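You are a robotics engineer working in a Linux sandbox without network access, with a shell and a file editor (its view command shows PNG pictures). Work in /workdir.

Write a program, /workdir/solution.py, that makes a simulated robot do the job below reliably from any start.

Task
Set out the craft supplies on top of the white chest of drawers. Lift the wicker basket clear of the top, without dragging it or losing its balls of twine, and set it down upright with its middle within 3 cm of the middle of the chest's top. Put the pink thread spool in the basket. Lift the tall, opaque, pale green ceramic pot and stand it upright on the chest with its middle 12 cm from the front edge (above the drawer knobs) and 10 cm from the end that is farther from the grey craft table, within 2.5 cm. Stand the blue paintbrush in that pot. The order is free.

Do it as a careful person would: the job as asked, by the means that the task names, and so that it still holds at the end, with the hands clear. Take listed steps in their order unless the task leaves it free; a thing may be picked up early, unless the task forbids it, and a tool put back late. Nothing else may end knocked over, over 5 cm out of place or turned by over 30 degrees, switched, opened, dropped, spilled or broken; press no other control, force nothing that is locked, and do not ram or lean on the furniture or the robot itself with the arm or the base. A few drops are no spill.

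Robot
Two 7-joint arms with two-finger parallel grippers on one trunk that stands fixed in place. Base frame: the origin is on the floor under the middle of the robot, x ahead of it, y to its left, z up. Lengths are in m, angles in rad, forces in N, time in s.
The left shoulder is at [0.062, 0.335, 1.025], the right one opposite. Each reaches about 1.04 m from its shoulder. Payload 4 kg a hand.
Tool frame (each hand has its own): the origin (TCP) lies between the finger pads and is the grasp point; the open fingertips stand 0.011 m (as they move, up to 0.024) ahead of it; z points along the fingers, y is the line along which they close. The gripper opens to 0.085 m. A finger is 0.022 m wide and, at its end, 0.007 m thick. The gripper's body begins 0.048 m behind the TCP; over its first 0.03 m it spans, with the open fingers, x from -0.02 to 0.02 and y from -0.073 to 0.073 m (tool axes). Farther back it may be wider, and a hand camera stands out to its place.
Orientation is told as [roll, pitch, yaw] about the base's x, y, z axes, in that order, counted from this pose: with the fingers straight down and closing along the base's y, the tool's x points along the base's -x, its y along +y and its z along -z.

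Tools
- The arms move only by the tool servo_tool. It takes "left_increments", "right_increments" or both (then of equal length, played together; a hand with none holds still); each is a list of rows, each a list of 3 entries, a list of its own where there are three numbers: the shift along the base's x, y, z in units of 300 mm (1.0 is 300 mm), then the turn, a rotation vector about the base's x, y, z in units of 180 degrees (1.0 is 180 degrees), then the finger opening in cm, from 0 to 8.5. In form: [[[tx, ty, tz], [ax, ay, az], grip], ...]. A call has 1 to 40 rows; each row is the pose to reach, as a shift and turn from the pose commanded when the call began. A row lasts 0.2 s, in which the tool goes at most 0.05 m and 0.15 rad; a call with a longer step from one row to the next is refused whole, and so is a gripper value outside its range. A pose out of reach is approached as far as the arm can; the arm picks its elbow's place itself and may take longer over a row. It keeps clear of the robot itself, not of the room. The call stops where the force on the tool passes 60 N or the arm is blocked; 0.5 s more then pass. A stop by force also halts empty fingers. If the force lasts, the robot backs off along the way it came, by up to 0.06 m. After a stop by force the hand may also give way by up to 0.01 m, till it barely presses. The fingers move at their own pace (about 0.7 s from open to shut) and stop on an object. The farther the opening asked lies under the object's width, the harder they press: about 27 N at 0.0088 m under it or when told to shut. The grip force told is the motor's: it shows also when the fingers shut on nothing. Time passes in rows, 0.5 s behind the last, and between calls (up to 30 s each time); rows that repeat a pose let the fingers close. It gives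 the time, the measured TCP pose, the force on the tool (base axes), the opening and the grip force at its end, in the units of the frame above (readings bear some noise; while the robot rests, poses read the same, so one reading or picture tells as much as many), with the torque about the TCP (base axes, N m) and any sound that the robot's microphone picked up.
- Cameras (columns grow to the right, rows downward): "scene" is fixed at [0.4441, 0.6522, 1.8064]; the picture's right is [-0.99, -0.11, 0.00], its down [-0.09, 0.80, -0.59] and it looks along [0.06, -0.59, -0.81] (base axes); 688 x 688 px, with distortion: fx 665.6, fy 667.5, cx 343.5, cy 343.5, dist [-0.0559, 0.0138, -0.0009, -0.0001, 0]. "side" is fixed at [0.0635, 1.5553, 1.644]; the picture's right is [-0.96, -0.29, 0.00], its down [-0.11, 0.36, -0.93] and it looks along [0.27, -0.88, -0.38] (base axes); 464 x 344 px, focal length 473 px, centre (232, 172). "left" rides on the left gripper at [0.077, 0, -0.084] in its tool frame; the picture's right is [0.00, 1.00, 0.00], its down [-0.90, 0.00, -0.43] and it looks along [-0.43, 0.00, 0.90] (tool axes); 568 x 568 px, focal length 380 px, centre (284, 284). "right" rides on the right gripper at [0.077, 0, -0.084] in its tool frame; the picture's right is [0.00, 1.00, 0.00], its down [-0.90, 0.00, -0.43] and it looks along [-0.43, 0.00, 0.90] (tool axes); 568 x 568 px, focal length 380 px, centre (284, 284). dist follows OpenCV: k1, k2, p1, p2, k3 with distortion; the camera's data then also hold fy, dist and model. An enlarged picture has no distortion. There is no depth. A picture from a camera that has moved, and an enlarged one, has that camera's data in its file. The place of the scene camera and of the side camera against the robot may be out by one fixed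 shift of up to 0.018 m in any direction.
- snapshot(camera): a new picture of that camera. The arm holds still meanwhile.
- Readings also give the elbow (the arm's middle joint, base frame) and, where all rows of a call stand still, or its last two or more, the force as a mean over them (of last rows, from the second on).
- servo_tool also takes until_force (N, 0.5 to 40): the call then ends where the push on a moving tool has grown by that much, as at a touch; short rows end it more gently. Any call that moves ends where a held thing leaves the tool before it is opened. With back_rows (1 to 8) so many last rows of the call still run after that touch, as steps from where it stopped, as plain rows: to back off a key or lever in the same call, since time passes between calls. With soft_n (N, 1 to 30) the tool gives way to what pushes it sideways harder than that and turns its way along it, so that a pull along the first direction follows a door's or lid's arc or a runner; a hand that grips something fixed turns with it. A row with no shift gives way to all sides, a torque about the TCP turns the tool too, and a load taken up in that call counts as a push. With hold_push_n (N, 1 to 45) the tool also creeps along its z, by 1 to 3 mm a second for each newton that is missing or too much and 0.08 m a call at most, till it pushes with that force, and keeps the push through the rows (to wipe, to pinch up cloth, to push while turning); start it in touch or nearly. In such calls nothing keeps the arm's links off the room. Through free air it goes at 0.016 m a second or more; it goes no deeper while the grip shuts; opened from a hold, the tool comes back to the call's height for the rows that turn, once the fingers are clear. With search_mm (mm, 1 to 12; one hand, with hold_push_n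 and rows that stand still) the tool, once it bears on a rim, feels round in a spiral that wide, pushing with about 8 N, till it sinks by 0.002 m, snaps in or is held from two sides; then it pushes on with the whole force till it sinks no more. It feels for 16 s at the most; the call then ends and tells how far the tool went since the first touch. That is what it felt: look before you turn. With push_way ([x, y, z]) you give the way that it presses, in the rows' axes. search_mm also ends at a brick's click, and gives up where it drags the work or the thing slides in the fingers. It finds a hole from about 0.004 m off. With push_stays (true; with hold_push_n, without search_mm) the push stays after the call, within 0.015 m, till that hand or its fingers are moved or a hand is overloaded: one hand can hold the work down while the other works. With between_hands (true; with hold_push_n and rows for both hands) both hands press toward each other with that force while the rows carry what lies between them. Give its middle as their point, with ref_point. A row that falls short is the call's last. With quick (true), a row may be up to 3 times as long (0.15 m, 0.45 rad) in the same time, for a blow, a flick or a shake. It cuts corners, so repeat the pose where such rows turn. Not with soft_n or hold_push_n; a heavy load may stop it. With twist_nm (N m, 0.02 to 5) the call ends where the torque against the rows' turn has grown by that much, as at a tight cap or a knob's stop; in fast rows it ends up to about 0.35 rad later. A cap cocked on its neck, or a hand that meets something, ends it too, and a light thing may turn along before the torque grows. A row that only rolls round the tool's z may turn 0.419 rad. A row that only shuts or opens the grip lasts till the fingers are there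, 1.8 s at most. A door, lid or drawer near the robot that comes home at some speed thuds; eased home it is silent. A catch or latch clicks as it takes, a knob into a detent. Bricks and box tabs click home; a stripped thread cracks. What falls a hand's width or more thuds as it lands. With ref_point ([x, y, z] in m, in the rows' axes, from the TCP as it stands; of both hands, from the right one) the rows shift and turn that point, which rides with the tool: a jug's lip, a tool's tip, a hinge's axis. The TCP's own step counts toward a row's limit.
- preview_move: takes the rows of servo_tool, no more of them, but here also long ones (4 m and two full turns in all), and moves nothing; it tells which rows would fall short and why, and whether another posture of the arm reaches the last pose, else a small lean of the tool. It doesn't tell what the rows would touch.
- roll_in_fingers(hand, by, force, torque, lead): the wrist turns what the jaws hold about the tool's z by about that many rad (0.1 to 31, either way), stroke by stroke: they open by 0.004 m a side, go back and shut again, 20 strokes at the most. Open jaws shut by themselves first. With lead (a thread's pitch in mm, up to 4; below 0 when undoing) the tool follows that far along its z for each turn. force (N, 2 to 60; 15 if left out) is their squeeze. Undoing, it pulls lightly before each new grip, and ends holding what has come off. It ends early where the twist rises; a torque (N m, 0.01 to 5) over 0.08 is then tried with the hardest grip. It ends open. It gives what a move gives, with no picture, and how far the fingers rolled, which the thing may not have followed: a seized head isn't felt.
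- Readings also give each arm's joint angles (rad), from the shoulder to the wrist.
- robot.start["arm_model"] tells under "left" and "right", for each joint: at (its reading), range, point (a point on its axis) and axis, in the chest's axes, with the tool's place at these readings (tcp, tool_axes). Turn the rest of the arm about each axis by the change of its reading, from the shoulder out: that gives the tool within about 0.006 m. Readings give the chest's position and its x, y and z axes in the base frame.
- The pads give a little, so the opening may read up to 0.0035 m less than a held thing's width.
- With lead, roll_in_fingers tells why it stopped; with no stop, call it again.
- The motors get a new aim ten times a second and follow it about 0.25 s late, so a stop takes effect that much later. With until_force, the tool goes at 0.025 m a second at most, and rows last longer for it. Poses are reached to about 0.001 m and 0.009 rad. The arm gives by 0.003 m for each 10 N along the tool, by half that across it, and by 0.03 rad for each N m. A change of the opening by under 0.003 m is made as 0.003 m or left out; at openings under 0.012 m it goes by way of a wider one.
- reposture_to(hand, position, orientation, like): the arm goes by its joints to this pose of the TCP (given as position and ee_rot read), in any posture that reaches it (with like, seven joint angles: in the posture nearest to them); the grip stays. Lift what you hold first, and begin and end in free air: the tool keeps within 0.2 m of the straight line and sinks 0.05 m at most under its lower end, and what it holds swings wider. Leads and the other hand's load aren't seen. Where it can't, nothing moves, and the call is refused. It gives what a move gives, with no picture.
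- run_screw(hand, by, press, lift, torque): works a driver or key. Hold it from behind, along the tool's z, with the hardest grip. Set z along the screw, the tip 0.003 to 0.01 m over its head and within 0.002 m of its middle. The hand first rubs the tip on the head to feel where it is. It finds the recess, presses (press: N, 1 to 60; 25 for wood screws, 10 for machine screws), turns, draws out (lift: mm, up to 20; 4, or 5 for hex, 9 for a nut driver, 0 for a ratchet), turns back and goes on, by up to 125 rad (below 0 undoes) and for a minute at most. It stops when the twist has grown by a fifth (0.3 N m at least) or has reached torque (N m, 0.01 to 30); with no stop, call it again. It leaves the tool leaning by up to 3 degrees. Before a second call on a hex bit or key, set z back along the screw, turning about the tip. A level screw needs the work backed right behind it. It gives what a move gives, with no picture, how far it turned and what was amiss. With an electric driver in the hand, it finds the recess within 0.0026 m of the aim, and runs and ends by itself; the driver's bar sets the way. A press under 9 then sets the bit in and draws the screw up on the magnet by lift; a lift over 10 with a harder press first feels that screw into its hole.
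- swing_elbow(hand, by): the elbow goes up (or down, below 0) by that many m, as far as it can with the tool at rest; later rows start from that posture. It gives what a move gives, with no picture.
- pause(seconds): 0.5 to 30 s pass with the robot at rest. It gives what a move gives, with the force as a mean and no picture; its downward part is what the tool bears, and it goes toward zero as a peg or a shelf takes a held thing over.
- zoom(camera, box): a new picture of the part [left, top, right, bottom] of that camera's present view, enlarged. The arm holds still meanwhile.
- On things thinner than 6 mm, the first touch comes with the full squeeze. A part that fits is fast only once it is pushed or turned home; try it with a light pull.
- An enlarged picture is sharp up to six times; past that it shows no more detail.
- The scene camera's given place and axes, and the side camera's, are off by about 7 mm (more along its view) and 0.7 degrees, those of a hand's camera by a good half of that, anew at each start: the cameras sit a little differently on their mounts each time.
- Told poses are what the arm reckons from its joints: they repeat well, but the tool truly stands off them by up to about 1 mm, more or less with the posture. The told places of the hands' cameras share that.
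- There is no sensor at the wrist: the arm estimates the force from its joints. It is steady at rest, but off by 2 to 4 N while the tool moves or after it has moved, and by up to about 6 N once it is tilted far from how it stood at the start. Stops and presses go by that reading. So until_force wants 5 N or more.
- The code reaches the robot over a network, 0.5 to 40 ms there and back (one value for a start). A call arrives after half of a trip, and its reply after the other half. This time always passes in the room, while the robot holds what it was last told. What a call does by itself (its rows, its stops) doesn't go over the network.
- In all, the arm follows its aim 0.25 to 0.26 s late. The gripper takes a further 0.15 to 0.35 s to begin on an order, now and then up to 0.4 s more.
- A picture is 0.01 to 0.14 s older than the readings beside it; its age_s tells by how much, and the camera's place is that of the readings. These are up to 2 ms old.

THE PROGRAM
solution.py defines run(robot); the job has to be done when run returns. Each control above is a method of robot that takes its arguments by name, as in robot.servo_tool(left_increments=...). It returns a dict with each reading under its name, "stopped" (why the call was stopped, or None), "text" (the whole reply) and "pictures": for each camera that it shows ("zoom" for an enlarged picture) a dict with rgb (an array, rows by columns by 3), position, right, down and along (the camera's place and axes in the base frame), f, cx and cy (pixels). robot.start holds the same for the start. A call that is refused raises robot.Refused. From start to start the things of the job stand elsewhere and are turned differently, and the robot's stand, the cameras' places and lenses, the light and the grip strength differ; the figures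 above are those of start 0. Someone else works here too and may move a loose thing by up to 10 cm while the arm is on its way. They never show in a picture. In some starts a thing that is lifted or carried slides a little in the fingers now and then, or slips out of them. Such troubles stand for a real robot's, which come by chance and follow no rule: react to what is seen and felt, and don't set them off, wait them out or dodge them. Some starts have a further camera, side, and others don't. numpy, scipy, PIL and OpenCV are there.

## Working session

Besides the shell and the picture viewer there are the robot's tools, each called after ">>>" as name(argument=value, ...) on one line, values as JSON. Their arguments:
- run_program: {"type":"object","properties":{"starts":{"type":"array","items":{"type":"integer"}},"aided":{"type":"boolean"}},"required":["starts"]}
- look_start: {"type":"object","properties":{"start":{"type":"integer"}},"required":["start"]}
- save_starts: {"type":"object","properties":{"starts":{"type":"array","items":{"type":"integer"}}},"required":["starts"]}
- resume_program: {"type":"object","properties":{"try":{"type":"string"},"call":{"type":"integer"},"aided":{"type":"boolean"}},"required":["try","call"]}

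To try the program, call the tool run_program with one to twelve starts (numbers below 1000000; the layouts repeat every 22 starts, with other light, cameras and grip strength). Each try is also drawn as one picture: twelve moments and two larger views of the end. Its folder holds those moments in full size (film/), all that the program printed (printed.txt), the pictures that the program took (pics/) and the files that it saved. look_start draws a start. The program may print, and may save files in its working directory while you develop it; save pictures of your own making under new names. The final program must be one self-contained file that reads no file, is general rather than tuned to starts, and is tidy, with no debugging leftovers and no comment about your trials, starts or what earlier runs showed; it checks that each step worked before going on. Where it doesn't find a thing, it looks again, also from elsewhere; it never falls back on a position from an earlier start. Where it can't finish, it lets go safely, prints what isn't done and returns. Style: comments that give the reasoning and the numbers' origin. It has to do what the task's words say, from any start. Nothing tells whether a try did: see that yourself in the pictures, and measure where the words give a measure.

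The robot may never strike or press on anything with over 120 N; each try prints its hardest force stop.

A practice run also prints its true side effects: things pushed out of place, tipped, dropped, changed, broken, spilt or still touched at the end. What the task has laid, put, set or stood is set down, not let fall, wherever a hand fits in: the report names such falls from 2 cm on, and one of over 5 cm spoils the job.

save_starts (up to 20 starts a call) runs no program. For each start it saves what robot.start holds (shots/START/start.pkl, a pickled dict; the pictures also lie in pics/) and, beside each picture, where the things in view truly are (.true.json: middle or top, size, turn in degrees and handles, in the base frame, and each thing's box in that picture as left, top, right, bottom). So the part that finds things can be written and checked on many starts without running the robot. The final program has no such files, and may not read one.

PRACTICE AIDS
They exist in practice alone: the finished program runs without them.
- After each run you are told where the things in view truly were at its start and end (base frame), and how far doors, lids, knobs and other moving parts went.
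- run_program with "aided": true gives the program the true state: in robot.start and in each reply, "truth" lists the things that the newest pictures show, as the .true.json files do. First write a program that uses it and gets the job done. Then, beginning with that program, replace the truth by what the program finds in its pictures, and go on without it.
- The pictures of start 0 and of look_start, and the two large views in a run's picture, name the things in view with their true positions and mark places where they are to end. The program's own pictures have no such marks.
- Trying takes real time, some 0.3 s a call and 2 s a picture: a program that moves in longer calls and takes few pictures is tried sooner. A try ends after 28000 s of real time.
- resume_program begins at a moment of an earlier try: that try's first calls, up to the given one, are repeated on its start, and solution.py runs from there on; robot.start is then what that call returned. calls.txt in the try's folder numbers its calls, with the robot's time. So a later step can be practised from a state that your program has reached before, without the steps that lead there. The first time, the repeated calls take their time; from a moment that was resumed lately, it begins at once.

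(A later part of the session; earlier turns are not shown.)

```bash
cd /workdir; cat src/00_head.py src/10_view.py
```

```text
import contextlib
import itertools
from collections import Counter, namedtuple

import cv2
import numpy as np
from scipy.optimize import least_squares
from scipy.spatial.transform import Rotation

HANDS = ("left", "right")
TASK_THINGS = ("basket", "pot", "spool", "brush")       # each may hide or hold those after it
UP = np.array([0.0, 0.0, 1.0])
DOWN_POSE = np.diag([-1.0, 1.0, -1.0])      # tool axes at roll = pitch = yaw = 0
OPEN = 0.085
CAMERA = np.array([0.077, 0.0, -0.084])     # hand camera in the tool frame

# Sizes of the furniture and the things (m), measured on them. Where they are comes from the
# pictures alone. The chest's own axes: x from its front to its back, y toward the craft table.
TOP = 0.86
TOP_HALF = np.array([0.225, 0.40])
BACK_WALL, SIDE_WALL = 0.23, -0.515         # the room's corner in the chest's axes
POT_RADIUS, POT_INNER, POT_HEIGHT, POT_FLOOR = 0.037, 0.033, 0.11, 0.007
SPOOL_RADIUS, SPOOL_HEIGHT = 0.014, 0.043
BRUSH_RADIUS, BRUSH_LENGTH, HANDLE_LENGTH = 0.005, 0.225, 0.165
BALL_RADIUS, BALL_HEIGHT, BALLS = 0.037, 0.043, 4      # the height of its middle over the top
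BASKET_FOOT = np.array([0.157, 0.100])      # half length and half width at the foot ...
BASKET_RIM = np.array([0.1735, 0.118])      # ... and on the middle line of the rim
RIM_HEIGHT, RIM_RADIUS, RIM_CORNER, BASKET_FLOOR = 0.124, 0.006, 0.026, 0.008

# From the task: 12 cm from the front edge, 10 cm from the end away from the craft table.
POT_GOAL = np.array([-TOP_HALF[0] + 0.12, -TOP_HALF[1] + 0.10])

# Middle and unit axis: a pot's points to its mouth, a brush's to its bristles. For the basket
# and the chest it is the middle of the foot or the top, and the level axis from front to back.
Thing = namedtuple("Thing", "centre axis")


class Setback(Exception):
    """A step did not work; the hands let go, and the job goes on from a fresh look."""


class NoWay(Setback):
    """No path was found, so nothing has moved."""


def best_first(entries):
    """The items of (worth, item) pairs."""
    return [item for _, item in sorted(entries, key=lambda entry: -entry[0])]


# ---------------------------------------------------------------- geometry

def turn(vector):
    """Rotation matrix of a rotation vector."""
    return cv2.Rodrigues(np.asarray(vector, float))[0]


def turn_between(start, end):
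    """Rotation vector (base axes) that takes one set of axes to another."""
    return Rotation.from_matrix(end @ start.T).as_rotvec()


def onto(start, end):
    """The shortest rotation that takes one unit vector to another."""
    return Rotation.align_vectors([end], [start])[0].as_matrix()


def heading(angle):
    return np.stack([np.cos(angle), np.sin(angle), np.zeros_like(angle)], axis=-1)


def bearing(vector):
    return np.arctan2(vector[1], vector[0])


def wrapped(angle):
    return (angle + np.pi) % (2 * np.pi) - np.pi


def unit(vector):
    return vector / np.linalg.norm(vector, axis=-1, keepdims=True)


def apart(a, b):
    """Level distance."""
    return np.hypot(a[0] - b[0], a[1] - b[1])


def standing(thing):
    return abs(thing.axis[2]) > 0.7


def level_axes(thing):
    """Rows: the x, y and z axes of the chest or the basket."""
    return np.stack([thing.axis, np.cross(UP, thing.axis), UP])


def to_local(thing, points):
    return (points - thing.centre) @ level_axes(thing).T


def to_base(thing, points):
    return thing.centre + np.asarray(points, float) @ level_axes(thing)


def tool_axes(azimuth, tilt):
    """Fingers pointing `tilt` from straight down toward `azimuth`, closing level, camera on top."""
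    z = np.sin(tilt) * heading(azimuth) - np.cos(tilt) * UP
    x = np.cos(tilt) * heading(azimuth) + np.sin(tilt) * UP
    return np.stack([x, np.cross(z, x), z], axis=1)


def split_axes(axes):
    """Tool axes as (lean x, lean y, spin): a spin about the vertical, then the shortest lean."""
    pivot = np.cross(-UP, axes[:, 2])
    size = np.linalg.norm(pivot)
    lean = pivot * np.arctan2(size, -axes[2, 2]) / max(size, 1e-9)
    return np.array([lean[0], lean[1], bearing(turn(-lean) @ axes[:, 0])])


def join_axes(parts):
    return turn([parts[0], parts[1], 0.0]) @ tool_axes(parts[2], 0.0)


def line(start, end, laps=0, step=0.03):
    """Poses (place, axes) along a straight line; `laps` adds whole turns to the shortest spin.

    Steps of 0.03 m and 0.11 rad stay well under what a row may take (0.05 m, 0.15 rad).
    """
    a, b = split_axes(start[1]), split_axes(end[1])
    b[2] = a[2] + wrapped(b[2] - a[2]) + 2 * np.pi * laps
    swing = np.linalg.norm(b[:2] - a[:2]) + abs(b[2] - a[2])
    count = int(max(np.linalg.norm(end[0] - start[0]) / step, swing / 0.11)) + 1
    return [(start[0] + (end[0] - start[0]) * k / count, join_axes(a + (b - a) * k / count))
            for k in range(1, count + 1)]


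def chain(poses, step=0.03):
    return [pose for a, b in zip(poses, poses[1:]) for pose in line(a, b, step=step)]


def shifted(pose, shift):
    return pose[0] + shift, pose[1]


def backed(pose, distance):
    """The pose drawn back along the fingers."""
    return shifted(pose, -distance * pose[1][:, 2])


def in_hand(thing, pose):
    return Thing((thing.centre - pose[0]) @ pose[1], thing.axis @ pose[1])


def from_hand(held, pose):
    return Thing(pose[0] + held.centre @ pose[1].T, held.axis @ pose[1].T)


def following(pose, before, now):
    """A pose, or a thing's place, that has moved and turned a little as another thing has."""
    spin = turn(np.cross(before.axis, now.axis) * np.sign(before.axis @ now.axis) * UP)
    return now.centre + spin @ (pose[0] - before.centre), spin @ pose[1]


# ---------------------------------------------------------------- pictures

# Colours as (log red - log green, log blue - log green) against white, measured on the things.
# These ratios stay the same in shadow and in light.
COLOURS = {"pink": (0.38, 0.13), "blue": (-0.19, 0.31), "pale green": (-0.14, -0.03), "brown": (0.18, -0.29)}


class Camera:
    """What is learnt of a camera: its colour cast, and its shift and turn off its told place."""

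    def __init__(self):
        self.white = None
        self.fix = np.zeros(6)


class View:
    """One picture. A trace is a run of projected points (column, row, depth) along an edge."""

    def __init__(self, picture, camera):
        self.picture, self.camera = picture, camera
        self.told = np.stack([picture[key] for key in ("right", "down", "along")], axis=1)
        self.f = np.array([picture["f"], picture.get("fy", picture["f"])])
        self.centre = np.array([picture["cx"], picture["cy"]]) - 0.5
        self.dist = picture.get("dist", (0.0, 0.0))
        # The 14 added keep the grain of dark parts from counting as colour.
        logs = np.log(cv2.GaussianBlur(picture["rgb"].astype(np.float32), (0, 0), 0.7) + 14)
        self.light, self.chroma = logs.mean(axis=2), logs[..., ::2] - logs[..., 1:2]
        self.channels = {}
        self.hide(np.zeros((0, 4)))

    @property
    def position(self):
        return np.array(self.picture["position"]) + self.told @ self.camera.fix[:3]

    def learn_white(self):
        """From afar, the brighter half of a picture is mostly the white top and the walls."""
        unclipped = self.picture["rgb"].max(axis=2) < 250
        self.camera.white = np.median(self.chroma[unclipped & (self.light > np.median(self.light[unclipped]))], axis=0)

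    def channel(self, name):
        """An image that rises by 1 or more across the edge of what is light, dark, white, twine or of a colour."""
        if name not in self.channels:
            self.channels[name] = self.make_channel(name).astype(np.float32)
        return self.channels[name]

    def make_channel(self, name):
        if name in ("light", "dark"):
            return self.light / (0.15 if name == "light" else -0.5)
        tint = self.chroma - self.camera.white
        if name == "white":
            return self.channel("light") * (np.linalg.norm(cv2.GaussianBlur(tint, (0, 0), 1.0), axis=2) < 0.13)
        red, blue = COLOURS["brown" if name == "twine" else name]
        along, across = np.moveaxis(tint @ [[red, -blue], [blue, red]] / (red ** 2 + blue ** 2), 2, 0)
        # Even the beige twine is only about half as strongly tinted as the wicker around it.
        return np.clip((1 - along) / 0.4 if name == "twine" else along - np.abs(across), 0, 1)

    def project(self, points, fix=None):
        fix = self.camera.fix if fix is None else fix
        local = ((points - self.picture["position"]) @ self.told - fix[:3]) @ turn(fix[3:])
        depth = np.maximum(local[..., 2:], 1e-3)
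        flat = local[..., :2] / depth
        radius = np.minimum(flat[..., :1] ** 2 + flat[..., 1:] ** 2, 1.0)
        return np.concatenate([self.centre + self.f * flat * (1 + radius * (self.dist[0] + radius * self.dist[1])), depth], axis=-1)

    def hide(self, spheres):
        """Sets how far each pixel sees past these spheres."""
        self.sight = np.full(self.light.shape, 9.0, np.float32)
        discs = np.c_[self.project(spheres[:, :3]), spheres[:, 3]]
        for column, row, depth, radius in discs[np.argsort(-discs[:, 2])]:
            if depth > radius + 0.02:
                cv2.circle(self.sight, (round(column), round(row)), round(radius * self.f[0] / depth), depth, -1)

    def steps(self, trace, size):
        """For each step of a trace: its middle, its normal to the left, `size` in pixels, and if it is in sight."""
        middles = midway(trace)
        run = np.diff(trace[..., :2], axis=-2)
        normals = run[..., ::-1] * [1, -1] / (np.linalg.norm(run, axis=-1, keepdims=True) + 1e-9)
        in_sight = sample(self.sight, middles[..., :2], cv2.INTER_NEAREST) > middles[..., 2]
        return middles[..., :2], normals, size * self.f[0] / middles[..., 2:], in_sight

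    def support(self, name, trace, slack):
        """How many steps have the channel rising to their left within `slack` m, and how many are in sight."""
        middles, normals, width, in_sight = self.steps(trace, slack)
        offsets, channel = np.maximum(width, 1.5) * normals, self.channel(name)
        rise = np.clip(sample(channel, middles + offsets) - sample(channel, middles - offsets), -1, 1)
        return np.stack([(rise * in_sight).sum(axis=-1), in_sight.sum(axis=-1)])

    def edge_points(self, name, trace, reach, pixels):
        """The steepest rise within `reach` m, or so many pixels, of each step, and its normal; 0 where there is none."""
        middles, normals, width, in_sight = self.steps(trace, reach)
        offsets = np.linspace(-1.5, 1.5, 19) * np.maximum(width, pixels)
        profile = sample(self.channel(name), middles[..., None, :] + offsets[..., None] * normals[..., None, :])
        rise = profile[..., 4:] - profile[..., :-4]
        weights = np.maximum(rise - 0.7 * rise.max(axis=-1, keepdims=True), 0) + 1e-9
        offset = np.average(offsets[..., 2:-2], axis=-1, weights=weights)
        good = in_sight & (rise.max(axis=-1) > 0.25) & (rise.argmax(axis=-1) % (rise.shape[-1] - 1) > 0)
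        return middles + offset[..., None] * normals, normals * good[..., None]


def midway(trace):
    return (trace[..., 1:, :] + trace[..., :-1, :]) / 2


def sample(image, pixels, method=cv2.INTER_LINEAR):
    """An image's values at an array of pixels of any shape; 0 outside the image."""
    flat = pixels.reshape(-1, 2).astype(np.float32)
    grid = np.concatenate([flat, np.zeros((1024 - len(flat) % 1024, 2), np.float32)]).reshape(-1, 1024, 2)
    return cv2.remap(image, grid, None, method).ravel()[:len(flat)].reshape(pixels.shape[:-1])


def grid(*ranges):
    return np.stack(np.meshgrid(*ranges, indexing="ij"), axis=-1).reshape(-1, len(ranges))


def span(half, step):
    return np.arange(-round(half / step), round(half / step) + 1) * step


def peaks(places, scores, count, gap):
    """Indices of the best places that lie at least `gap` apart, the best first."""
    found, scores = [], scores.astype(float)
    while len(found) < count and np.isfinite(scores).any():
        found.append(scores.argmax())
        scores[np.linalg.norm(places - places[found[-1]], axis=1) < gap] = -np.inf
    return found


def fit(traces, guess, spread, reaches):
    """The values at which `traces(values)`, a list of (view, channel, trace), lie best on the edges.

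    Each value is also drawn weakly to 0, by its spread, for where the edges do not settle it.
    """
    scaled = guess / np.maximum(spread, 1e-9)
    for reach in reaches:
        edges = [view.edge_points(name, trace, *reach) for view, name, trace in traces(scaled * spread)]

        def misses(trial):
            return np.concatenate([((midway(trace)[..., :2] - points) * normals).sum(axis=-1).ravel()
                                   for (_, _, trace), (points, normals) in zip(traces(trial * spread), edges)] + [trial])

        scaled = least_squares(misses, scaled, loss="soft_l1", max_nfev=8).x
    return scaled * spread


# ---------------------------------------------------------------- the cameras and the chest

# How far off their told places the cameras are said to sit: shifts (m) and turns (rad).
HAND_MOUNT = np.array([0.004, 0.004, 0.006, 0.005, 0.005, 0.005])
SCENE_MOUNT = np.array([0.012, 0.012, 0.015, 0.012, 0.012, 0.012])


def pad_edges(pose):
    """Edges of the two open finger pads, with the lighter side on the left.

    Sizes are measured on the gripper: the pad's dark rubber lies on a grey plate, behind which
    the black finger begins. The rubber's edges are rounded, so they show 1 mm inside the
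    22 mm width and the 11 mm tip.
    """
    face, plate, back = OPEN / 2, 0.0442, 0.0495
    near, far, tip = 0.0112, -0.0101, 0.0097
    ends = np.array([[[far, face, -0.0225], [far, face, 0.006]], [[-0.007, face, tip], [0.007, face, tip]],
                     [[near, plate, 0.009], [near, plate, -0.0245]], [[near, back, -0.0245], [near, back, -0.003]]])
    ends = np.concatenate([ends, ends[:, ::-1] * [1, -1, 1]])
    return pose[0] + np.linspace(ends[:, 0], ends[:, 1], 11, axis=1) @ pose[1].T


def top_edges(places):
    """The far end, back, near end and front of the chest's top, for rows of (x, y, turn)."""
    corners = TOP_HALF * [[-1, -1], [1, -1], [1, 1], [-1, 1], [-1, -1]] @ [1, 1j]
    x, y, angle = np.moveaxis(places, -1, 0)[..., None, None]
    edges = x + 1j * y + np.linspace(corners[:-1], corners[1:], 27, axis=1) * np.exp(1j * angle)
    return np.stack([edges.real, edges.imag, np.full(edges.shape, TOP)], axis=-1)


def best_shift(view, edges, half, step, slack, start=0.0):
    """The shift of a camera, from a grid in its own axes, at which it sees these (channel, edge) best."""
    shifts = start + grid(*map(span, half, step))
    moved = (shifts @ view.told.T)[:, None]
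    return shifts[sum(view.support(name, view.project(edge - moved, np.zeros(6)), slack)[0] for name, edge in edges).argmax()]


def find_chest(views, pad_views):
    """The chest, or None. Its top and the hands' own pads also show how the hand cameras truly sit.

    It is sought wherever the arms could work on it: 0.55 to 0.9 m ahead and 0.15 m to either side.
    Its foot makes a stronger edge than its top does, so several places are fitted and compared.
    """
    cameras = [view.camera for view, _ in pad_views]
    for view, pads in pad_views:
        edges = [("light", edge) for edge in pads]
        rough = best_shift(view, edges, [0.016] * 3, [0.0012] * 3, 0.0008)
        view.camera.fix = np.r_[best_shift(view, edges, [0.0012] * 3, [0.0003] * 3, 0.0, rough), 0, 0, 0]
    places = grid(0.725 + span(0.175, 0.01), span(0.15, 0.01), span(0.15, 0.025))
    scores = sum(view.support("white", view.project(top_edges(places)[..., ::2, :]), 0.009)[0].sum(axis=1) for view in views)

    def traces(values, place):
        fixes = dict(zip(cameras, values[3:].reshape(2, 6)))
        edges = [(view, top_edges(place + values[:3])) for view in views] + pad_views
        return [(view, "light", view.project(edge, fixes[view.camera])) for view, edge in edges]

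    fits = []
    for place in places[peaks(places[:, :2], scores, 4, 0.018)]:
        values = fit(lambda trial: traces(trial, place), np.r_[0, 0, 0, cameras[0].fix, cameras[1].fix],
                     np.r_[0.05, 0.05, 0.05, HAND_MOUNT, HAND_MOUNT], [(0, 7), (0, 5), (0, 3), (0, 2)])
        sides = np.max([view.support("white", trace, 0.003)[0] / (trace.shape[1] - 1)
                        for view, _, trace in traces(values, place)[:len(views)]], axis=0)
        # The task measures from the far end and from the front, so those two have to show clearly.
        if min(sides[0], sides[3]) > 0.5:
            fits.append((sides.sum(), (place + values[:3], values[3:].reshape(2, 6))))
    if not fits:
        return None
    (x, y, angle), (cameras[0].fix, cameras[1].fix) = best_first(fits)[0]
    return Thing(np.array([x, y, TOP]), heading(angle))
```

```bash
cd /workdir; cat src/20_plan.py src/25_find.py
```

```text
# ---------------------------------------------------------------- clearance and reach

def tip_reach(opening):
    """How far the fingertips stand ahead of the TCP: 0.011 m when open, 0.024 m when shut."""
    return 0.024 - 0.013 * (opening / OPEN) ** 2


FINGERTIP_SPHERES = 12


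def hand_spheres(opening):
    """The hand as spheres (x, y, z, radius) in the tool frame, the fingertips first."""
    half, tip = opening / 2, tip_reach(opening)
    knuckle = np.array([0.050 + 0.08 * opening, -0.064 - 0.33 * opening])
    joint = np.array([half + 0.016, tip - 0.047])
    pads = [(x, side * (half + radius - 0.001), tip - back, radius)
            for back, radius in ((0.005, 0.005), (0.016, 0.007), (0.030, 0.008))
            for x in (radius - 0.011, 0.011 - radius) for side in (-1, 1)]
    links = [(x, side * y, z, 0.014) for y, z in (joint, (joint + knuckle) / 2, knuckle)
             for x in (-0.005, 0.005) for side in (-1, 1)]
    body = [(0, y, -0.069, 0.021) for y in (-0.022, 0, 0.022)]
    body += [(0, 0, -back, 0.043) for back in (0.115, 0.15, 0.19, 0.23, 0.27)]
    box = [(-0.04, 0, -0.102, 0.02), (-0.04, 0, -0.122, 0.02)]
    cameras = [(0.087, 0, -0.097, 0.022), (0.06, 0, -0.11, 0.012)]
    cameras += [(0.065, y, -0.158, 0.022) for y in (-0.03, 0, 0.03)]
    return np.array(pads + links + body + box + cameras)


def link_spheres(points):
    """Upper arm and forearm from the points on the seven joint axes; the elbow is thickest."""
    shares = np.linspace(0.0, 1.0, 6)[:, None]
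    centres = np.concatenate([points[1] + (points[3] - points[1]) * shares[1:],
                              points[3] + (points[5] - points[3]) * shares[1:]])
    return np.c_[centres, [0.055] * 4 + [0.075] + [0.055] * 5]


def placed(spheres, pose):
    return np.c_[pose[0] + spheres[:, :3] @ pose[1].T, spheres[:, 3]]


def box_distance(*beyond):
    """Signed distance to a box or cylinder, from how far points lie beyond each pair of faces."""
    beyond = np.stack(beyond)
    return np.linalg.norm(np.maximum(beyond, 0), axis=0) + np.minimum(beyond.max(axis=0), 0)


def cylinder_distance(points, thing, radius, length):
    along = (points - thing.centre) @ thing.axis
    across = np.linalg.norm(points - thing.centre - along[..., None] * thing.axis, axis=-1)
    return box_distance(across - radius, np.abs(along) - length / 2)


def basket_wall_offset(points, basket):
    """How far points lie outside the basket's flared wall (below 0 inside), and their height."""
    local = to_local(basket, points)
    share = np.clip(local[..., 2:] / RIM_HEIGHT, 0, 1)
    corner = RIM_CORNER * share
    beyond = np.abs(local[..., 1::-1]) - (BASKET_FOOT + (BASKET_RIM - BASKET_FOOT) * share - corner)
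    return box_distance(beyond[..., 0], beyond[..., 1]) - corner[..., 0], local[..., 2]


CYLINDERS = {"pot": (POT_RADIUS, POT_HEIGHT), "spool": (SPOOL_RADIUS, SPOOL_HEIGHT),
             "brush": (BRUSH_RADIUS, BRUSH_LENGTH)}


def thing_distance(points, name, thing):
    if name == "basket":
        offset, height = basket_wall_offset(points, thing)
        return np.hypot(offset, np.maximum(height - RIM_HEIGHT, 0)) - RIM_RADIUS
    if name in CYLINDERS:
        return cylinder_distance(points, thing, *CYLINDERS[name])
    return cylinder_distance(points, thing, BALL_RADIUS / 2, BALL_RADIUS) - BALL_RADIUS / 2     # a rounded barrel


def thing_spheres(name, thing):
    """The brush or the spool as a row of spheres, the pot as rings of them."""
    radius, length = CYLINDERS[name]
    size = min(radius, SPOOL_RADIUS)
    centres = thing.centre + np.linspace(-1, 1, int(length / 0.015) + 1)[:, None] * (length / 2 - size) * thing.axis
    if radius > size:
        ring = np.array([heading(angle) for angle in np.linspace(0, 2 * np.pi, 10, endpoint=False)])
        centres = (centres[:, None] + (radius - size) * ring @ onto(UP, thing.axis).T).reshape(-1, 3)
    return np.c_[centres, np.full(len(centres), size)]


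class World:
    """The chest and the things as last seen."""

    def __init__(self):
        self.chest = None
        self.things = {}

    def room_distance(self, points):
        """Distance to the walls, and to the chest with the knobs that stand out of its front."""
        if self.chest is None:
            return np.ones(points.shape[:-1]), points[..., 2] - TOP
        local = to_local(self.chest, points)
        chest = box_distance(np.abs(local[..., 0]) - TOP_HALF[0] - 0.03,
                             np.abs(local[..., 1]) - TOP_HALF[1], local[..., 2])
        # The lamp on the craft table begins 0.25 m beyond the chest's end.
        walls = np.minimum.reduce([BACK_WALL - local[..., 0], local[..., 1] - SIDE_WALL,
                                   TOP_HALF[1] + 0.25 - local[..., 1]])
        return walls, chest

    def clearance(self, spheres, skip=(), low=0):
        """Least gap between the spheres and all else; the first `low` (None: all) may be at the top."""
        points = spheres[..., :3]
        gaps, chest = self.room_distance(points)
        chest[..., :low] = np.inf
        gaps = np.minimum(gaps, chest)
        for name, thing in self.things.items():
            if name not in skip:
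                gaps = np.minimum(gaps, thing_distance(points, name, thing))
        return (gaps - spheres[..., 3]).min(axis=-1)

    def over_top(self, points, inset=0.0):
        return np.all(np.abs(to_local(self.chest, points)[..., :2]) < TOP_HALF - inset, axis=-1)

    def pot_goal(self):
        return Thing(to_base(self.chest, np.r_[POT_GOAL, POT_HEIGHT / 2]), UP)

    def spool_in_basket(self):
        if not {"spool", "basket"} <= self.things.keys():
            return False
        offset, height = basket_wall_offset(self.things["spool"].centre, self.things["basket"])
        return offset < 0 and height < RIM_HEIGHT

    def brush_in_pot(self):
        if not {"brush", "pot"} <= self.things.keys():
            return False
        brush = self.things["brush"]
        return standing(brush) and thing_distance(self.things["pot"].centre, "brush", brush) < POT_INNER

    def riders(self, name):
        """The thing's name with those of the things in it."""
        if name == "basket":
            return (name, *[other for other in self.things if other.startswith("ball")],
                    *["spool"] * bool(self.spool_in_basket()))
        return (name, "brush") if name == "pot" and self.brush_in_pot() else (name,)

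    def move_to(self, name, thing):
        """Notes a thing's new place; what is in it goes along."""
        self.things.update({rider: Thing(*following(self.things[rider], self.things[name], thing))
                            for rider in self.riders(name)[1:]}, **{name: thing})


class Arm:
    """An arm's joints, to foresee how it will follow a path."""

    def __init__(self, model, origin, axes):
        self.at = np.array(model["at"])
        self.range = np.array(model["range"])
        self.points = origin + np.array(model["point"]) @ axes
        self.axes = np.array([unit(axis) for axis in np.array(model["axis"]) @ axes])
        self.tcp = origin + np.array(model["tcp"]) @ axes
        self.tool = (np.array(model["tool_axes"]) @ axes).T

    def forward(self, joints):
        rotation, shift = np.eye(3), np.zeros(3)
        points, axes = np.empty((7, 3)), np.empty((7, 3))
        for k, change in enumerate(joints - self.at):
            points[k], axes[k] = rotation @ self.points[k] + shift, rotation @ self.axes[k]
            rotation = rotation @ turn(self.axes[k] * change)
            shift = points[k] - rotation @ self.points[k]
        return points, axes, rotation @ self.tcp + shift, rotation @ self.tool

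    def follow(self, joints, pose):
        """Joints and axis points at a near pose, by least joint motion as the controller does it.

        None if that is out of reach, near a joint's end, with the elbow almost straight, or with
        the elbow swung by over 60 degrees from above the line between shoulder and wrist.
        """
        for _ in range(8):
            points, axes, tcp, tool = self.forward(joints)
            miss = np.r_[pose[0] - tcp, cv2.Rodrigues(pose[1] @ tool.T)[0].ravel()]
            if np.abs(miss).max() < 1e-3:
                inside = np.all(joints > self.range[:, 0] + 0.04) and np.all(joints < self.range[:, 1] - 0.04)
                span = points[5] - points[1]
                upright = unit(np.cross(span, points[3] - points[1])) @ unit(np.cross(span, UP)) > 0.5
                return (joints, points) if inside and upright and joints[3] > 0.25 else None
            jacobian = np.vstack([np.cross(axes, tcp - points).T, axes.T])
            joints = joints + jacobian.T @ np.linalg.solve(jacobian @ jacobian.T + 1e-4 * np.eye(6), miss)
        return None

    def ease(self, pose):
        """How far the wrist is inside its working range (m): a quick test before a path is traced.

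        Upper arm and forearm are 0.42 and 0.314 m, and the wrist lies 0.31 m behind the TCP.
        """
        span = np.linalg.norm(backed(pose, 0.31)[0] - self.points[1], axis=-1)
        return np.minimum(0.725 - span, span - 0.28)


# ---------------------------------------------------------------- finding the things

def contour(corners, steps):
    """Rows of (height, radius, angle) from corner to corner, in so many steps each."""
    corners = np.array(corners, float) * [1, 1, np.pi / 180]
    return np.concatenate([corners[:1]] + [np.linspace(a, b, count + 1)[1:] for a, b, count in zip(corners, corners[1:], steps)])


def ring(height, radius, steps):
    return contour([(height, radius, 0), (height, radius, 360)], [steps])


def spindle(profile, steps):
    """The side view of a thin round thing with this profile of (height, radius)."""
    return contour([(*point, 90) for point in profile] + [(*point, -90) for point in profile[::-1]], [*steps, 1, *steps[::-1]])


# The edges by which the round things are known, measured on them: height along the axis, radius,
# and angle from the side that faces the camera. Each runs anticlockwise round its channel.
SHAPES = {
    "pot": [("pale green", ring(POT_HEIGHT / 2, POT_RADIUS, 36))],
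    "spool": [("pink", contour([(-0.015, 0.0125, -90), (-0.015, 0.0125, 90), (0.015, 0.0125, 90),
                                (0.015, 0.0125, -90), (-0.015, 0.0125, -90)], [8, 5, 8, 5])),
              ("dark", ring(SPOOL_HEIGHT / 2, 0.003, 12))],
    "brush": [("blue", spindle([(-0.111, 0.0014), (0.028, 0.0043), (0.052, 0.0035), (0.052, 0.0)], [12, 3, 2])),
              ("brown", spindle([(0.083, 0.0), (0.083, 0.0028), (0.092, 0.0033), (0.112, 0.001)], [2, 1, 2]))],
    "ball": [("twine", contour([(-0.026, BALL_RADIUS, -90), (-0.026, BALL_RADIUS, 90), (0.026, BALL_RADIUS, 90),
                                (0.026, BALL_RADIUS, 270), (-0.026, BALL_RADIUS, 270)], [8, 2, 12, 2])),
             ("dark", ring(0.038, 0.0065, 12))]}


def basket_loops(basket, steps=20):
    """Points round the basket's foot and on the middle line of its rim, with the outward directions."""
    corners = BASKET_RIM[::-1] * [[-1, -1], [1, -1], [1, 1], [-1, 1], [-1, -1]]
    loop = np.concatenate([*np.linspace(corners[:-1], corners[1:], steps, endpoint=False, axis=1), corners[:1]])
    inner = BASKET_RIM[::-1] - RIM_CORNER
    core = np.clip(loop, -inner, inner)
    axes = np.stack([basket.axis, np.cross(UP, basket.axis)], axis=-2)
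    centre, outward = basket.centre[..., None, :], unit(loop - core) @ axes
    return (centre + core / inner * BASKET_FOOT[::-1] @ axes,
            centre + core @ axes + RIM_CORNER * outward + RIM_HEIGHT * UP, outward)


def outlines(view, name, thing):
    """A thing's edges as this camera sees them, as (channel, points); the thing may be an array of places."""
    if name == "basket":
        foot, rim, outward = basket_loops(thing)
        ray = view.position - rim
        across = unit(ray[..., 2:] * outward - (ray * outward).sum(axis=-1, keepdims=True) * UP)
        facing = (np.cross(rim - foot, ray) * np.cross(UP, outward)).sum(axis=-1, keepdims=True) > 0
        return [("brown", np.where(facing, foot, rim + RIM_RADIUS * across))]
    right = unit(np.cross(thing.axis, view.position - thing.centre))
    axes = np.stack([thing.axis, np.cross(right, thing.axis), right], axis=-2)
    return [(channel, thing.centre[..., None, :] + np.c_[height, radius * np.cos(angle), radius * np.sin(angle)] @ axes)
            for channel, (height, radius, angle) in ((channel, rows.T) for channel, rows in SHAPES[name])]


def supports(views, name, thing, slack):
    """For each view, the share of the thing's edges that it shows, and the share that is in its sight."""
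    shares = []
    for view in views:
        edges = outlines(view, name, thing)
        shares.append(sum(view.support(channel, view.project(points), slack) for channel, points in edges)
                      / sum(points.shape[-2] - 1 for _, points in edges))
    return np.stack(shares, axis=1)


def refine(views, name, thing, slack, in_hand=False):
    """Fits a thing to its edges. Unless it is in a hand it keeps its height, and stands or lies as it does."""
    free = np.array([1, 1, in_hand])
    turning = 0.0 if thing.axis[2] == 1 else 0.1 if name == "spool" else 0.05

    def moved(values):
        return Thing(thing.centre + values[:3], unit(thing.axis + values[3:]))

    return moved(fit(lambda values: [(view, channel, view.project(points)) for view in views
                                     for channel, points in outlines(view, name, moved(values))],
                     np.zeros(6), np.r_[2 * slack * free, turning * free], [(1.3 * slack, 3), (slack / 2, 2)]))


def spots(views, chest, channel, height, step, radius):
    """Points of a grid over the top that some view shows within `radius` of this colour."""
    points = to_base(chest, grid(span(TOP_HALF[0] + 0.03, step), span(TOP_HALF[1], step), [height]))
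    near = np.zeros(len(points), bool)
    for view in views:
        seen = view.project(points)
        distances = cv2.distanceTransform((view.channel(channel) < 0.45).astype(np.uint8), cv2.DIST_L2, 3)
        near |= ((sample(distances, seen[:, :2]) <= radius * view.f[0] / seen[:, 2])
                 & (sample(view.sight, seen[:, :2], cv2.INTER_NEAREST) > seen[:, 2]))
    return points[near]


def pairs(points, axes, shift=0.0):
    """Each point with each axis, as one Thing of arrays; its middle lies `shift` along the axis from the point."""
    axes = np.tile(axes, (len(points), 1))
    return Thing(np.repeat(points, len(axes) // max(len(points), 1), axis=0) + shift * axes, axes)


def places(views, world, name):
    """Where a thing may be, as Things of arrays, one for each way in which it can rest."""
    chest, basket, pot = world.chest, world.things.get("basket"), world.things.get("pot")

    def inside(points):
        return np.zeros(len(points), bool) if basket is None else basket_wall_offset(points, basket)[0] < 0

    if name == "basket":
        points = to_base(chest, grid(*[span(half - 0.08, 0.014) for half in TOP_HALF], [0]))
        yield pairs(points, heading(bearing(chest.axis) + span(0.7, 0.1)))
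    elif name == "pot":
        points = spots(views, chest, "pale green", POT_HEIGHT, 0.005, 0.01)
        yield pairs(points[~inside(points)], UP, -POT_HEIGHT / 2)
    elif name == "spool":
        points = spots(views, chest, "pink", 0.02, 0.004, 0.025) - 0.02 * UP
        # In the basket it rests on the floor, or higher up between the balls.
        points = np.concatenate([points[~inside(points)]] + [points[inside(points)] + rise * UP for rise in (BASKET_FLOOR, 0.05)])
        yield pairs(points, UP, SPOOL_HEIGHT / 2)
        yield pairs(points + SPOOL_RADIUS * UP, heading(np.radians(np.arange(0, 180, 22.5))))
    else:
        # The handle is thickest 0.028 m from the brush's middle.
        yield pairs(spots(views, chest, "blue", BRUSH_RADIUS, 0.0035, 0.002), heading(np.radians(np.arange(0, 360, 3))), -0.028)
        if pot is not None:
            feet, crossings = (points[np.hypot(points[:, 0], points[:, 1]) < POT_INNER] for points in (
                grid(span(POT_INNER, step), span(POT_INNER, step), [height])
                for step, height in ((0.008, POT_FLOOR - POT_HEIGHT / 2), (0.005, POT_HEIGHT / 2))))
            axes = unit(crossings - feet[:, None]).reshape(-1, 3)
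            yield Thing(pot.centre + np.repeat(feet, len(crossings), axis=0) + BRUSH_LENGTH / 2 * axes, axes)


def held_brush_places(held):
    """Where the brush may be in the tool frame: turned by up to 30 degrees between the pads, and slid."""
    angle, slide, sink = grid(span(0.52, 0.02), span(0.04, 0.005), span(0.012, 0.004)).T[..., None]
    reach, across = held.centre @ held.axis, np.cross([0, 1, 0], held.axis)
    axes = np.cos(angle) * held.axis + np.sin(angle) * across
    return Thing(held.centre - reach * held.axis + sink * across + (reach + slide) * axes, axes)


# How far an edge may lie from where the nearest of the tried places puts it (m).
SLACK = {"basket": 0.009, "pot": 0.004, "spool": 0.003, "brush": 0.003, "ball": 0.004}

# The share of its edges that a thing has to show, all views added up. From straight above, a
# spool shows only its hole, which is 12 of its 38 steps; edges met by chance mostly cancel out.
CONVINCING = 0.27


def best_place(views, name, options, known=None, in_hand=False):
    """The place, of those in the options, at which the views show a thing best; None if none convinces.

    A known place needs only half as much, and counts a fifth more: a partly hidden thing fits
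    in many places equally well.
    """
    options = [(option, CONVINCING, 1.0) for option in options if len(option.centre)]
    if known is not None:
        options.append((pairs(known.centre[None], known.axis), CONVINCING / 2, 1.2))
    found = []
    for option, needed, weight in options:
        best = supports(views, name, option, SLACK[name])[0].sum(axis=0).argmax()
        thing = refine(views, name, Thing(option.centre[best], option.axis[best]), SLACK[name], in_hand)
        shown = supports(views, name, thing, SLACK[name] / 2)[0].sum()
        if shown > needed:
            found.append((weight * shown, thing))
    return best_first(found)[0] if found else None


def screens(world, name):
    """Sets of spheres for the basket's wall and the pot, which may hide this thing."""
    if "basket" in world.things and name != "basket":
        wall = np.linspace(*basket_loops(world.things["basket"], 36)[:2], 14).reshape(-1, 3)
        yield np.c_[wall, np.full(len(wall), 0.007)]
    if "pot" in world.things and name != "pot":
        yield thing_spheres("pot", world.things["pot"])


def find_balls(views, basket):
    points = to_base(basket, grid(*[span(half - BALL_RADIUS + 0.01, 0.004) for half in BASKET_FOOT[::-1]], [BALL_HEIGHT]))
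    shown = supports(views, "ball", pairs(points, UP), SLACK["ball"])[0].sum(axis=0)
    return [refine(views, "ball", Thing(points[index], UP), SLACK["ball"])
            for index in peaks(points, shown, BALLS, 1.7 * BALL_RADIUS)]


def align_scene(view, world):
    """Finds how the scene camera truly sits, from what the hands' cameras have placed; tells whether it did."""
    edges = [edge for name in TASK_THINGS if name in world.things for edge in outlines(view, name, world.things[name])]
    shift = best_shift(view, edges, [0.06, 0.06, 0.04], [0.004, 0.004, 0.02], 0.004)
    fix = fit(lambda trial: [(view, channel, view.project(points, trial)) for channel, points in edges],
              np.r_[shift, 0, 0, 0], SCENE_MOUNT, [(0, 4), (0, 3), (0, 2)])
    shown, in_sight = sum(view.support(channel, view.project(points, fix), 0.002) for channel, points in edges)
    if shown <= 0.4 * in_sight:
        return False
    view.camera.fix = fix
    return True
```

```bash
cd /workdir; cat src/30_rig.py src/32_eyes.py src/50_run.py src/practice.py
```

```text
# ---------------------------------------------------------------- the robot

TOUCH = 6.0     # N; the force reading wanders by up to 4 N while the arm moves


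class Rig:
    """The robot's controls and its newest readings."""

    def __init__(self, robot):
        self.robot = robot
        self.state = robot.start
        origin, axes = np.array(self.state["chest position"]), np.array(self.state["chest axes"])
        self.arms = {hand: Arm(self.state["arm_model"][hand], origin, axes) for hand in HANDS}
        self.asked = {hand: OPEN for hand in HANDS}

    def pose(self, hand):
        return (np.array(self.state[hand + "_position"]),
                Rotation.from_euler("xyz", self.state[hand + "_ee_rot"]).as_matrix() @ DOWN_POSE)

    def joints(self, hand):
        return np.array(self.state[hand + "_joint angles"])

    def width(self, hand):
        return self.state[hand + "_gripper_width"]

    def spheres(self, hand):
        """The whole arm as it stands."""
        return np.concatenate([placed(hand_spheres(self.width(hand)), self.pose(hand)),
                               link_spheres(self.arms[hand].forward(self.joints(hand))[0])])

    def play(self, paths, **options):
        """Runs one path a hand, together, 40 rows to a call; gives why it stopped, or None."""
        count = max(len(path) for path in paths.values())
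        for first in range(0, count, 40):
            for hand, path in paths.items():
                place, axes = self.pose(hand)
                targets = [path[min(row, len(path) - 1)] for row in range(first, min(first + 40, count))]
                options[hand + "_increments"] = [
                    [((target - place) / 0.3).tolist(), (turn_between(axes, target_axes) / np.pi).tolist(),
                     100 * self.asked[hand]] for target, target_axes in targets]
            self.state = self.robot.servo_tool(**options)
            if self.state["stopped"]:
                return self.state["stopped"]
        return None

    def feel(self, goals, slack):
        """Moves the hands slowly toward their goal poses till a touch; gives the way left.

        A stop with more than `slack` left may be the force reading's own wander, so it counts
        only if the next try stops there too.
        """
        def way_left():
            return max(np.linalg.norm(goal[0] - self.pose(hand)[0]) for hand, goal in goals.items())

        for _ in range(6):
            before = way_left()
            stopped = self.play({hand: line(self.pose(hand), goal, step=0.005) for hand, goal in goals.items()},
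                                until_force=TOUCH)
            if not stopped or way_left() < slack or before - way_left() < 0.004:
                break
        return way_left()

    def shift(self, hands, vector):
        """Moves the hands by the same vector, at 0.05 m a second."""
        return self.play({hand: line(self.pose(hand), shifted(self.pose(hand), vector), step=0.01) for hand in hands})

    def grip(self, hands, opening):
        """Sets the fingers; two more rows at rest let a hold settle before its width is read."""
        for hand in hands:
            self.asked[hand] = opening
        self.play({hand: [self.pose(hand)] * 3 for hand in hands})

    def reposture(self, hand, joints):
        """Goes to a posture by the joints; tells whether it did."""
        _, _, place, axes = self.arms[hand].forward(joints)
        angles = Rotation.from_matrix(axes @ DOWN_POSE).as_euler("xyz")
        try:
            self.state = self.robot.reposture_to(hand=hand, position=place.tolist(), orientation=angles.tolist(),
                                                 like=joints.tolist())
        except self.robot.Refused:
            return False
        return not self.state["stopped"]


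MOVED = 0.02        # from afar, a thing may seem 0.008 m off to either side


class Eyes:
    """Takes pictures, and keeps the world up to date from them."""

    def __init__(self, rig, world):
        self.rig, self.world = rig, world
        self.cameras = {name: Camera() for name in (*HANDS, "scene")}
        self.pad_views = [(View(rig.state["pictures"][hand], self.cameras[hand]), pad_edges(rig.pose(hand))) for hand in HANDS]
        self.scene_aligned = False

    def arms(self):
        return np.concatenate([self.rig.spheres(hand) for hand in HANDS])

    def view(self, name):
        view = View(self.rig.robot.snapshot(camera=name)["pictures"][name], self.cameras[name])
        if view.camera.white is None:
            view.learn_white()
        view.hide(self.arms())
        return view

    def views(self, hands):
        """New pictures from these hands, and from the scene camera once it is known how that sits."""
        return [self.view(name) for name in (*hands, *["scene"] * self.scene_aligned)]

    def screened(self, views, name):
        """The views, told what may hide this thing."""
        spheres = np.concatenate([self.arms(), *screens(self.world, name)])
        for view in views:
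            view.hide(spheres)
        return views

    def find_chest(self, views):
        self.world.chest = find_chest(views, self.pad_views)

    def locate(self, views, name):
        """Where the views show a thing, or None."""
        return best_place(self.screened(views, name), name, places(views, self.world, name), self.world.things.get(name))

    def find_missing(self, views):
        """Adds the things that the world lacks and these views show."""
        things = self.world.things
        for name in TASK_THINGS:
            thing = None if name in things else self.locate(views, name)
            if thing is not None:
                things[name] = thing
                if name == "basket":
                    things.update({f"ball {k}": ball for k, ball in enumerate(find_balls(self.screened(views, "ball"), thing))})
        # The basket and one more thing settle the scene camera well enough; then it helps to find them all.
        if not self.scene_aligned and "basket" in things and len(things) > BALLS + 1:
            scene = self.view("scene")
            self.scene_aligned = align_scene(scene, self.world)
            if self.scene_aligned:
                self.find_missing([*views, scene])

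    def notice(self, views, skip):
        """Notes which of the other things have been moved, and gives their names.

        A thing is judged only where most of its known place is in sight, and not inside another:
        with its rim hidden, a pot's foot looks like the rim of a nearer one.
        """
        world, moved = self.world, []
        inside = [rider for name in world.things for rider in world.riders(name)[1:]]
        for name in [name for name in TASK_THINGS if name in world.things and name not in (*skip, *inside)]:
            if supports(self.screened(views, name), name, world.things[name], 0.0)[1].sum() > 0.7:
                now = self.locate(views, name)
                if now is not None and apart(now.centre, world.things[name].centre) > MOVED:
                    world.move_to(name, now)
                    moved.append(name)
        return moved

    def held_brush(self, views, pose, held):
        """The brush's place in the fingers; the place it had, if it does not show."""
        options = [from_hand(held_brush_places(held), pose)]
        brush = best_place(self.screened(views, "brush"), "brush", options, from_hand(held, pose), in_hand=True)
        return held if brush is None else in_hand(brush, pose)


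def run(robot):
    undone = Job(robot).work()
    if undone:
        print("Not done: the " + ", the ".join(undone) + ".")


# ---- practice only
def _log(*a):
    np.set_printoptions(precision=4, suppress=True, linewidth=200)
    with open("log.txt", "a") as f:
        print(*a, file=f)
Job.log = lambda self, *a: _log(f"[{self.rig.state.get('time')}]", *a)
import pickle, time, traceback
_REC = []
_view, _locate, _held, _chest, _balls = Eyes.view, Eyes.locate, Eyes.held_brush, Eyes.find_chest, Eyes.find_missing
def _view2(self, name):
    v = _view(self, name)
    v.index = len(_REC)
    _REC.append(dict(hand=name, state={k: x for k, x in self.rig.state.items() if k not in ("pictures", "truth", "text", "arm_model")}, found=[],
                     things={k: tuple(t) for k, t in self.world.things.items()}))
    return v
def _save(self):
    pickle.dump(({k: v for k, v in self.rig.robot.start.items() if k != "pictures"}, _REC, self.world.chest and tuple(self.world.chest),
                 {k: (c.white, c.fix) for k, c in self.cameras.items()}), open("record2.pkl", "wb"))
def _note(self, views, name, t, t0, label=""):
    ev = None
    if t is not None:
        sh, si = supports(views, name, t, SLACK[name] / 2)
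        ev = " ".join(f"{a:.2f}/{b:.2f}" for a, b in zip(sh, si))
        _REC[views[0].index]["found"].append((name, tuple(t), [v.index for v in views]))
    _log(f"   see#{views[0].index}", label + name, None if t is None else f"{t.centre.round(4)} {t.axis.round(2)}", ev, f"{time.process_time() - t0:.1f}s")
    _save(self)
def _locate2(self, views, name):
    t0 = time.process_time(); t = _locate(self, views, name); _note(self, views, name, t, t0); return t
def _held2(self, views, pose, held):
    t0 = time.process_time(); h = _held(self, views, pose, held); _note(self, views, "brush", from_hand(h, pose), t0, "held ")
    _log("   held", held.centre, held.axis, "->", h.centre, h.axis, "foot shift", ((h.centre - h.axis * .1125) - (held.centre - held.axis * .1125)) * 1e3)
    return h
def _chest2(self, views):
    _chest(self, views); _log("chest", self.world.chest, [c.fix for c in self.cameras.values()])
Eyes.view, Eyes.locate, Eyes.held_brush, Eyes.find_chest = _view2, _locate2, _held2, _chest2
_play = Rig.play
def _logged(self, paths, **options):
    want = {}
    for hand, path in paths.items():
        q, big = self.joints(hand), 0
        for pose in path:
            r = self.arms[hand].follow(q, pose)
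            if r is None: break
            big, q = max(big, np.abs(r[0] - q).max()), r[0]
        else: want[hand] = q, big, r[1][3]
    stopped = _play(self, paths, **options)
    for hand, (q, big, elbow) in want.items():
        miss = np.linalg.norm(self.arms[hand].forward(self.joints(hand))[0][3] - elbow)
        if not stopped and miss > 0.015:
            _log("ELBOW", hand, round(miss, 3), "step", round(big, 2), q.round(2), self.joints(hand))
    return stopped
Rig.play = _logged
```

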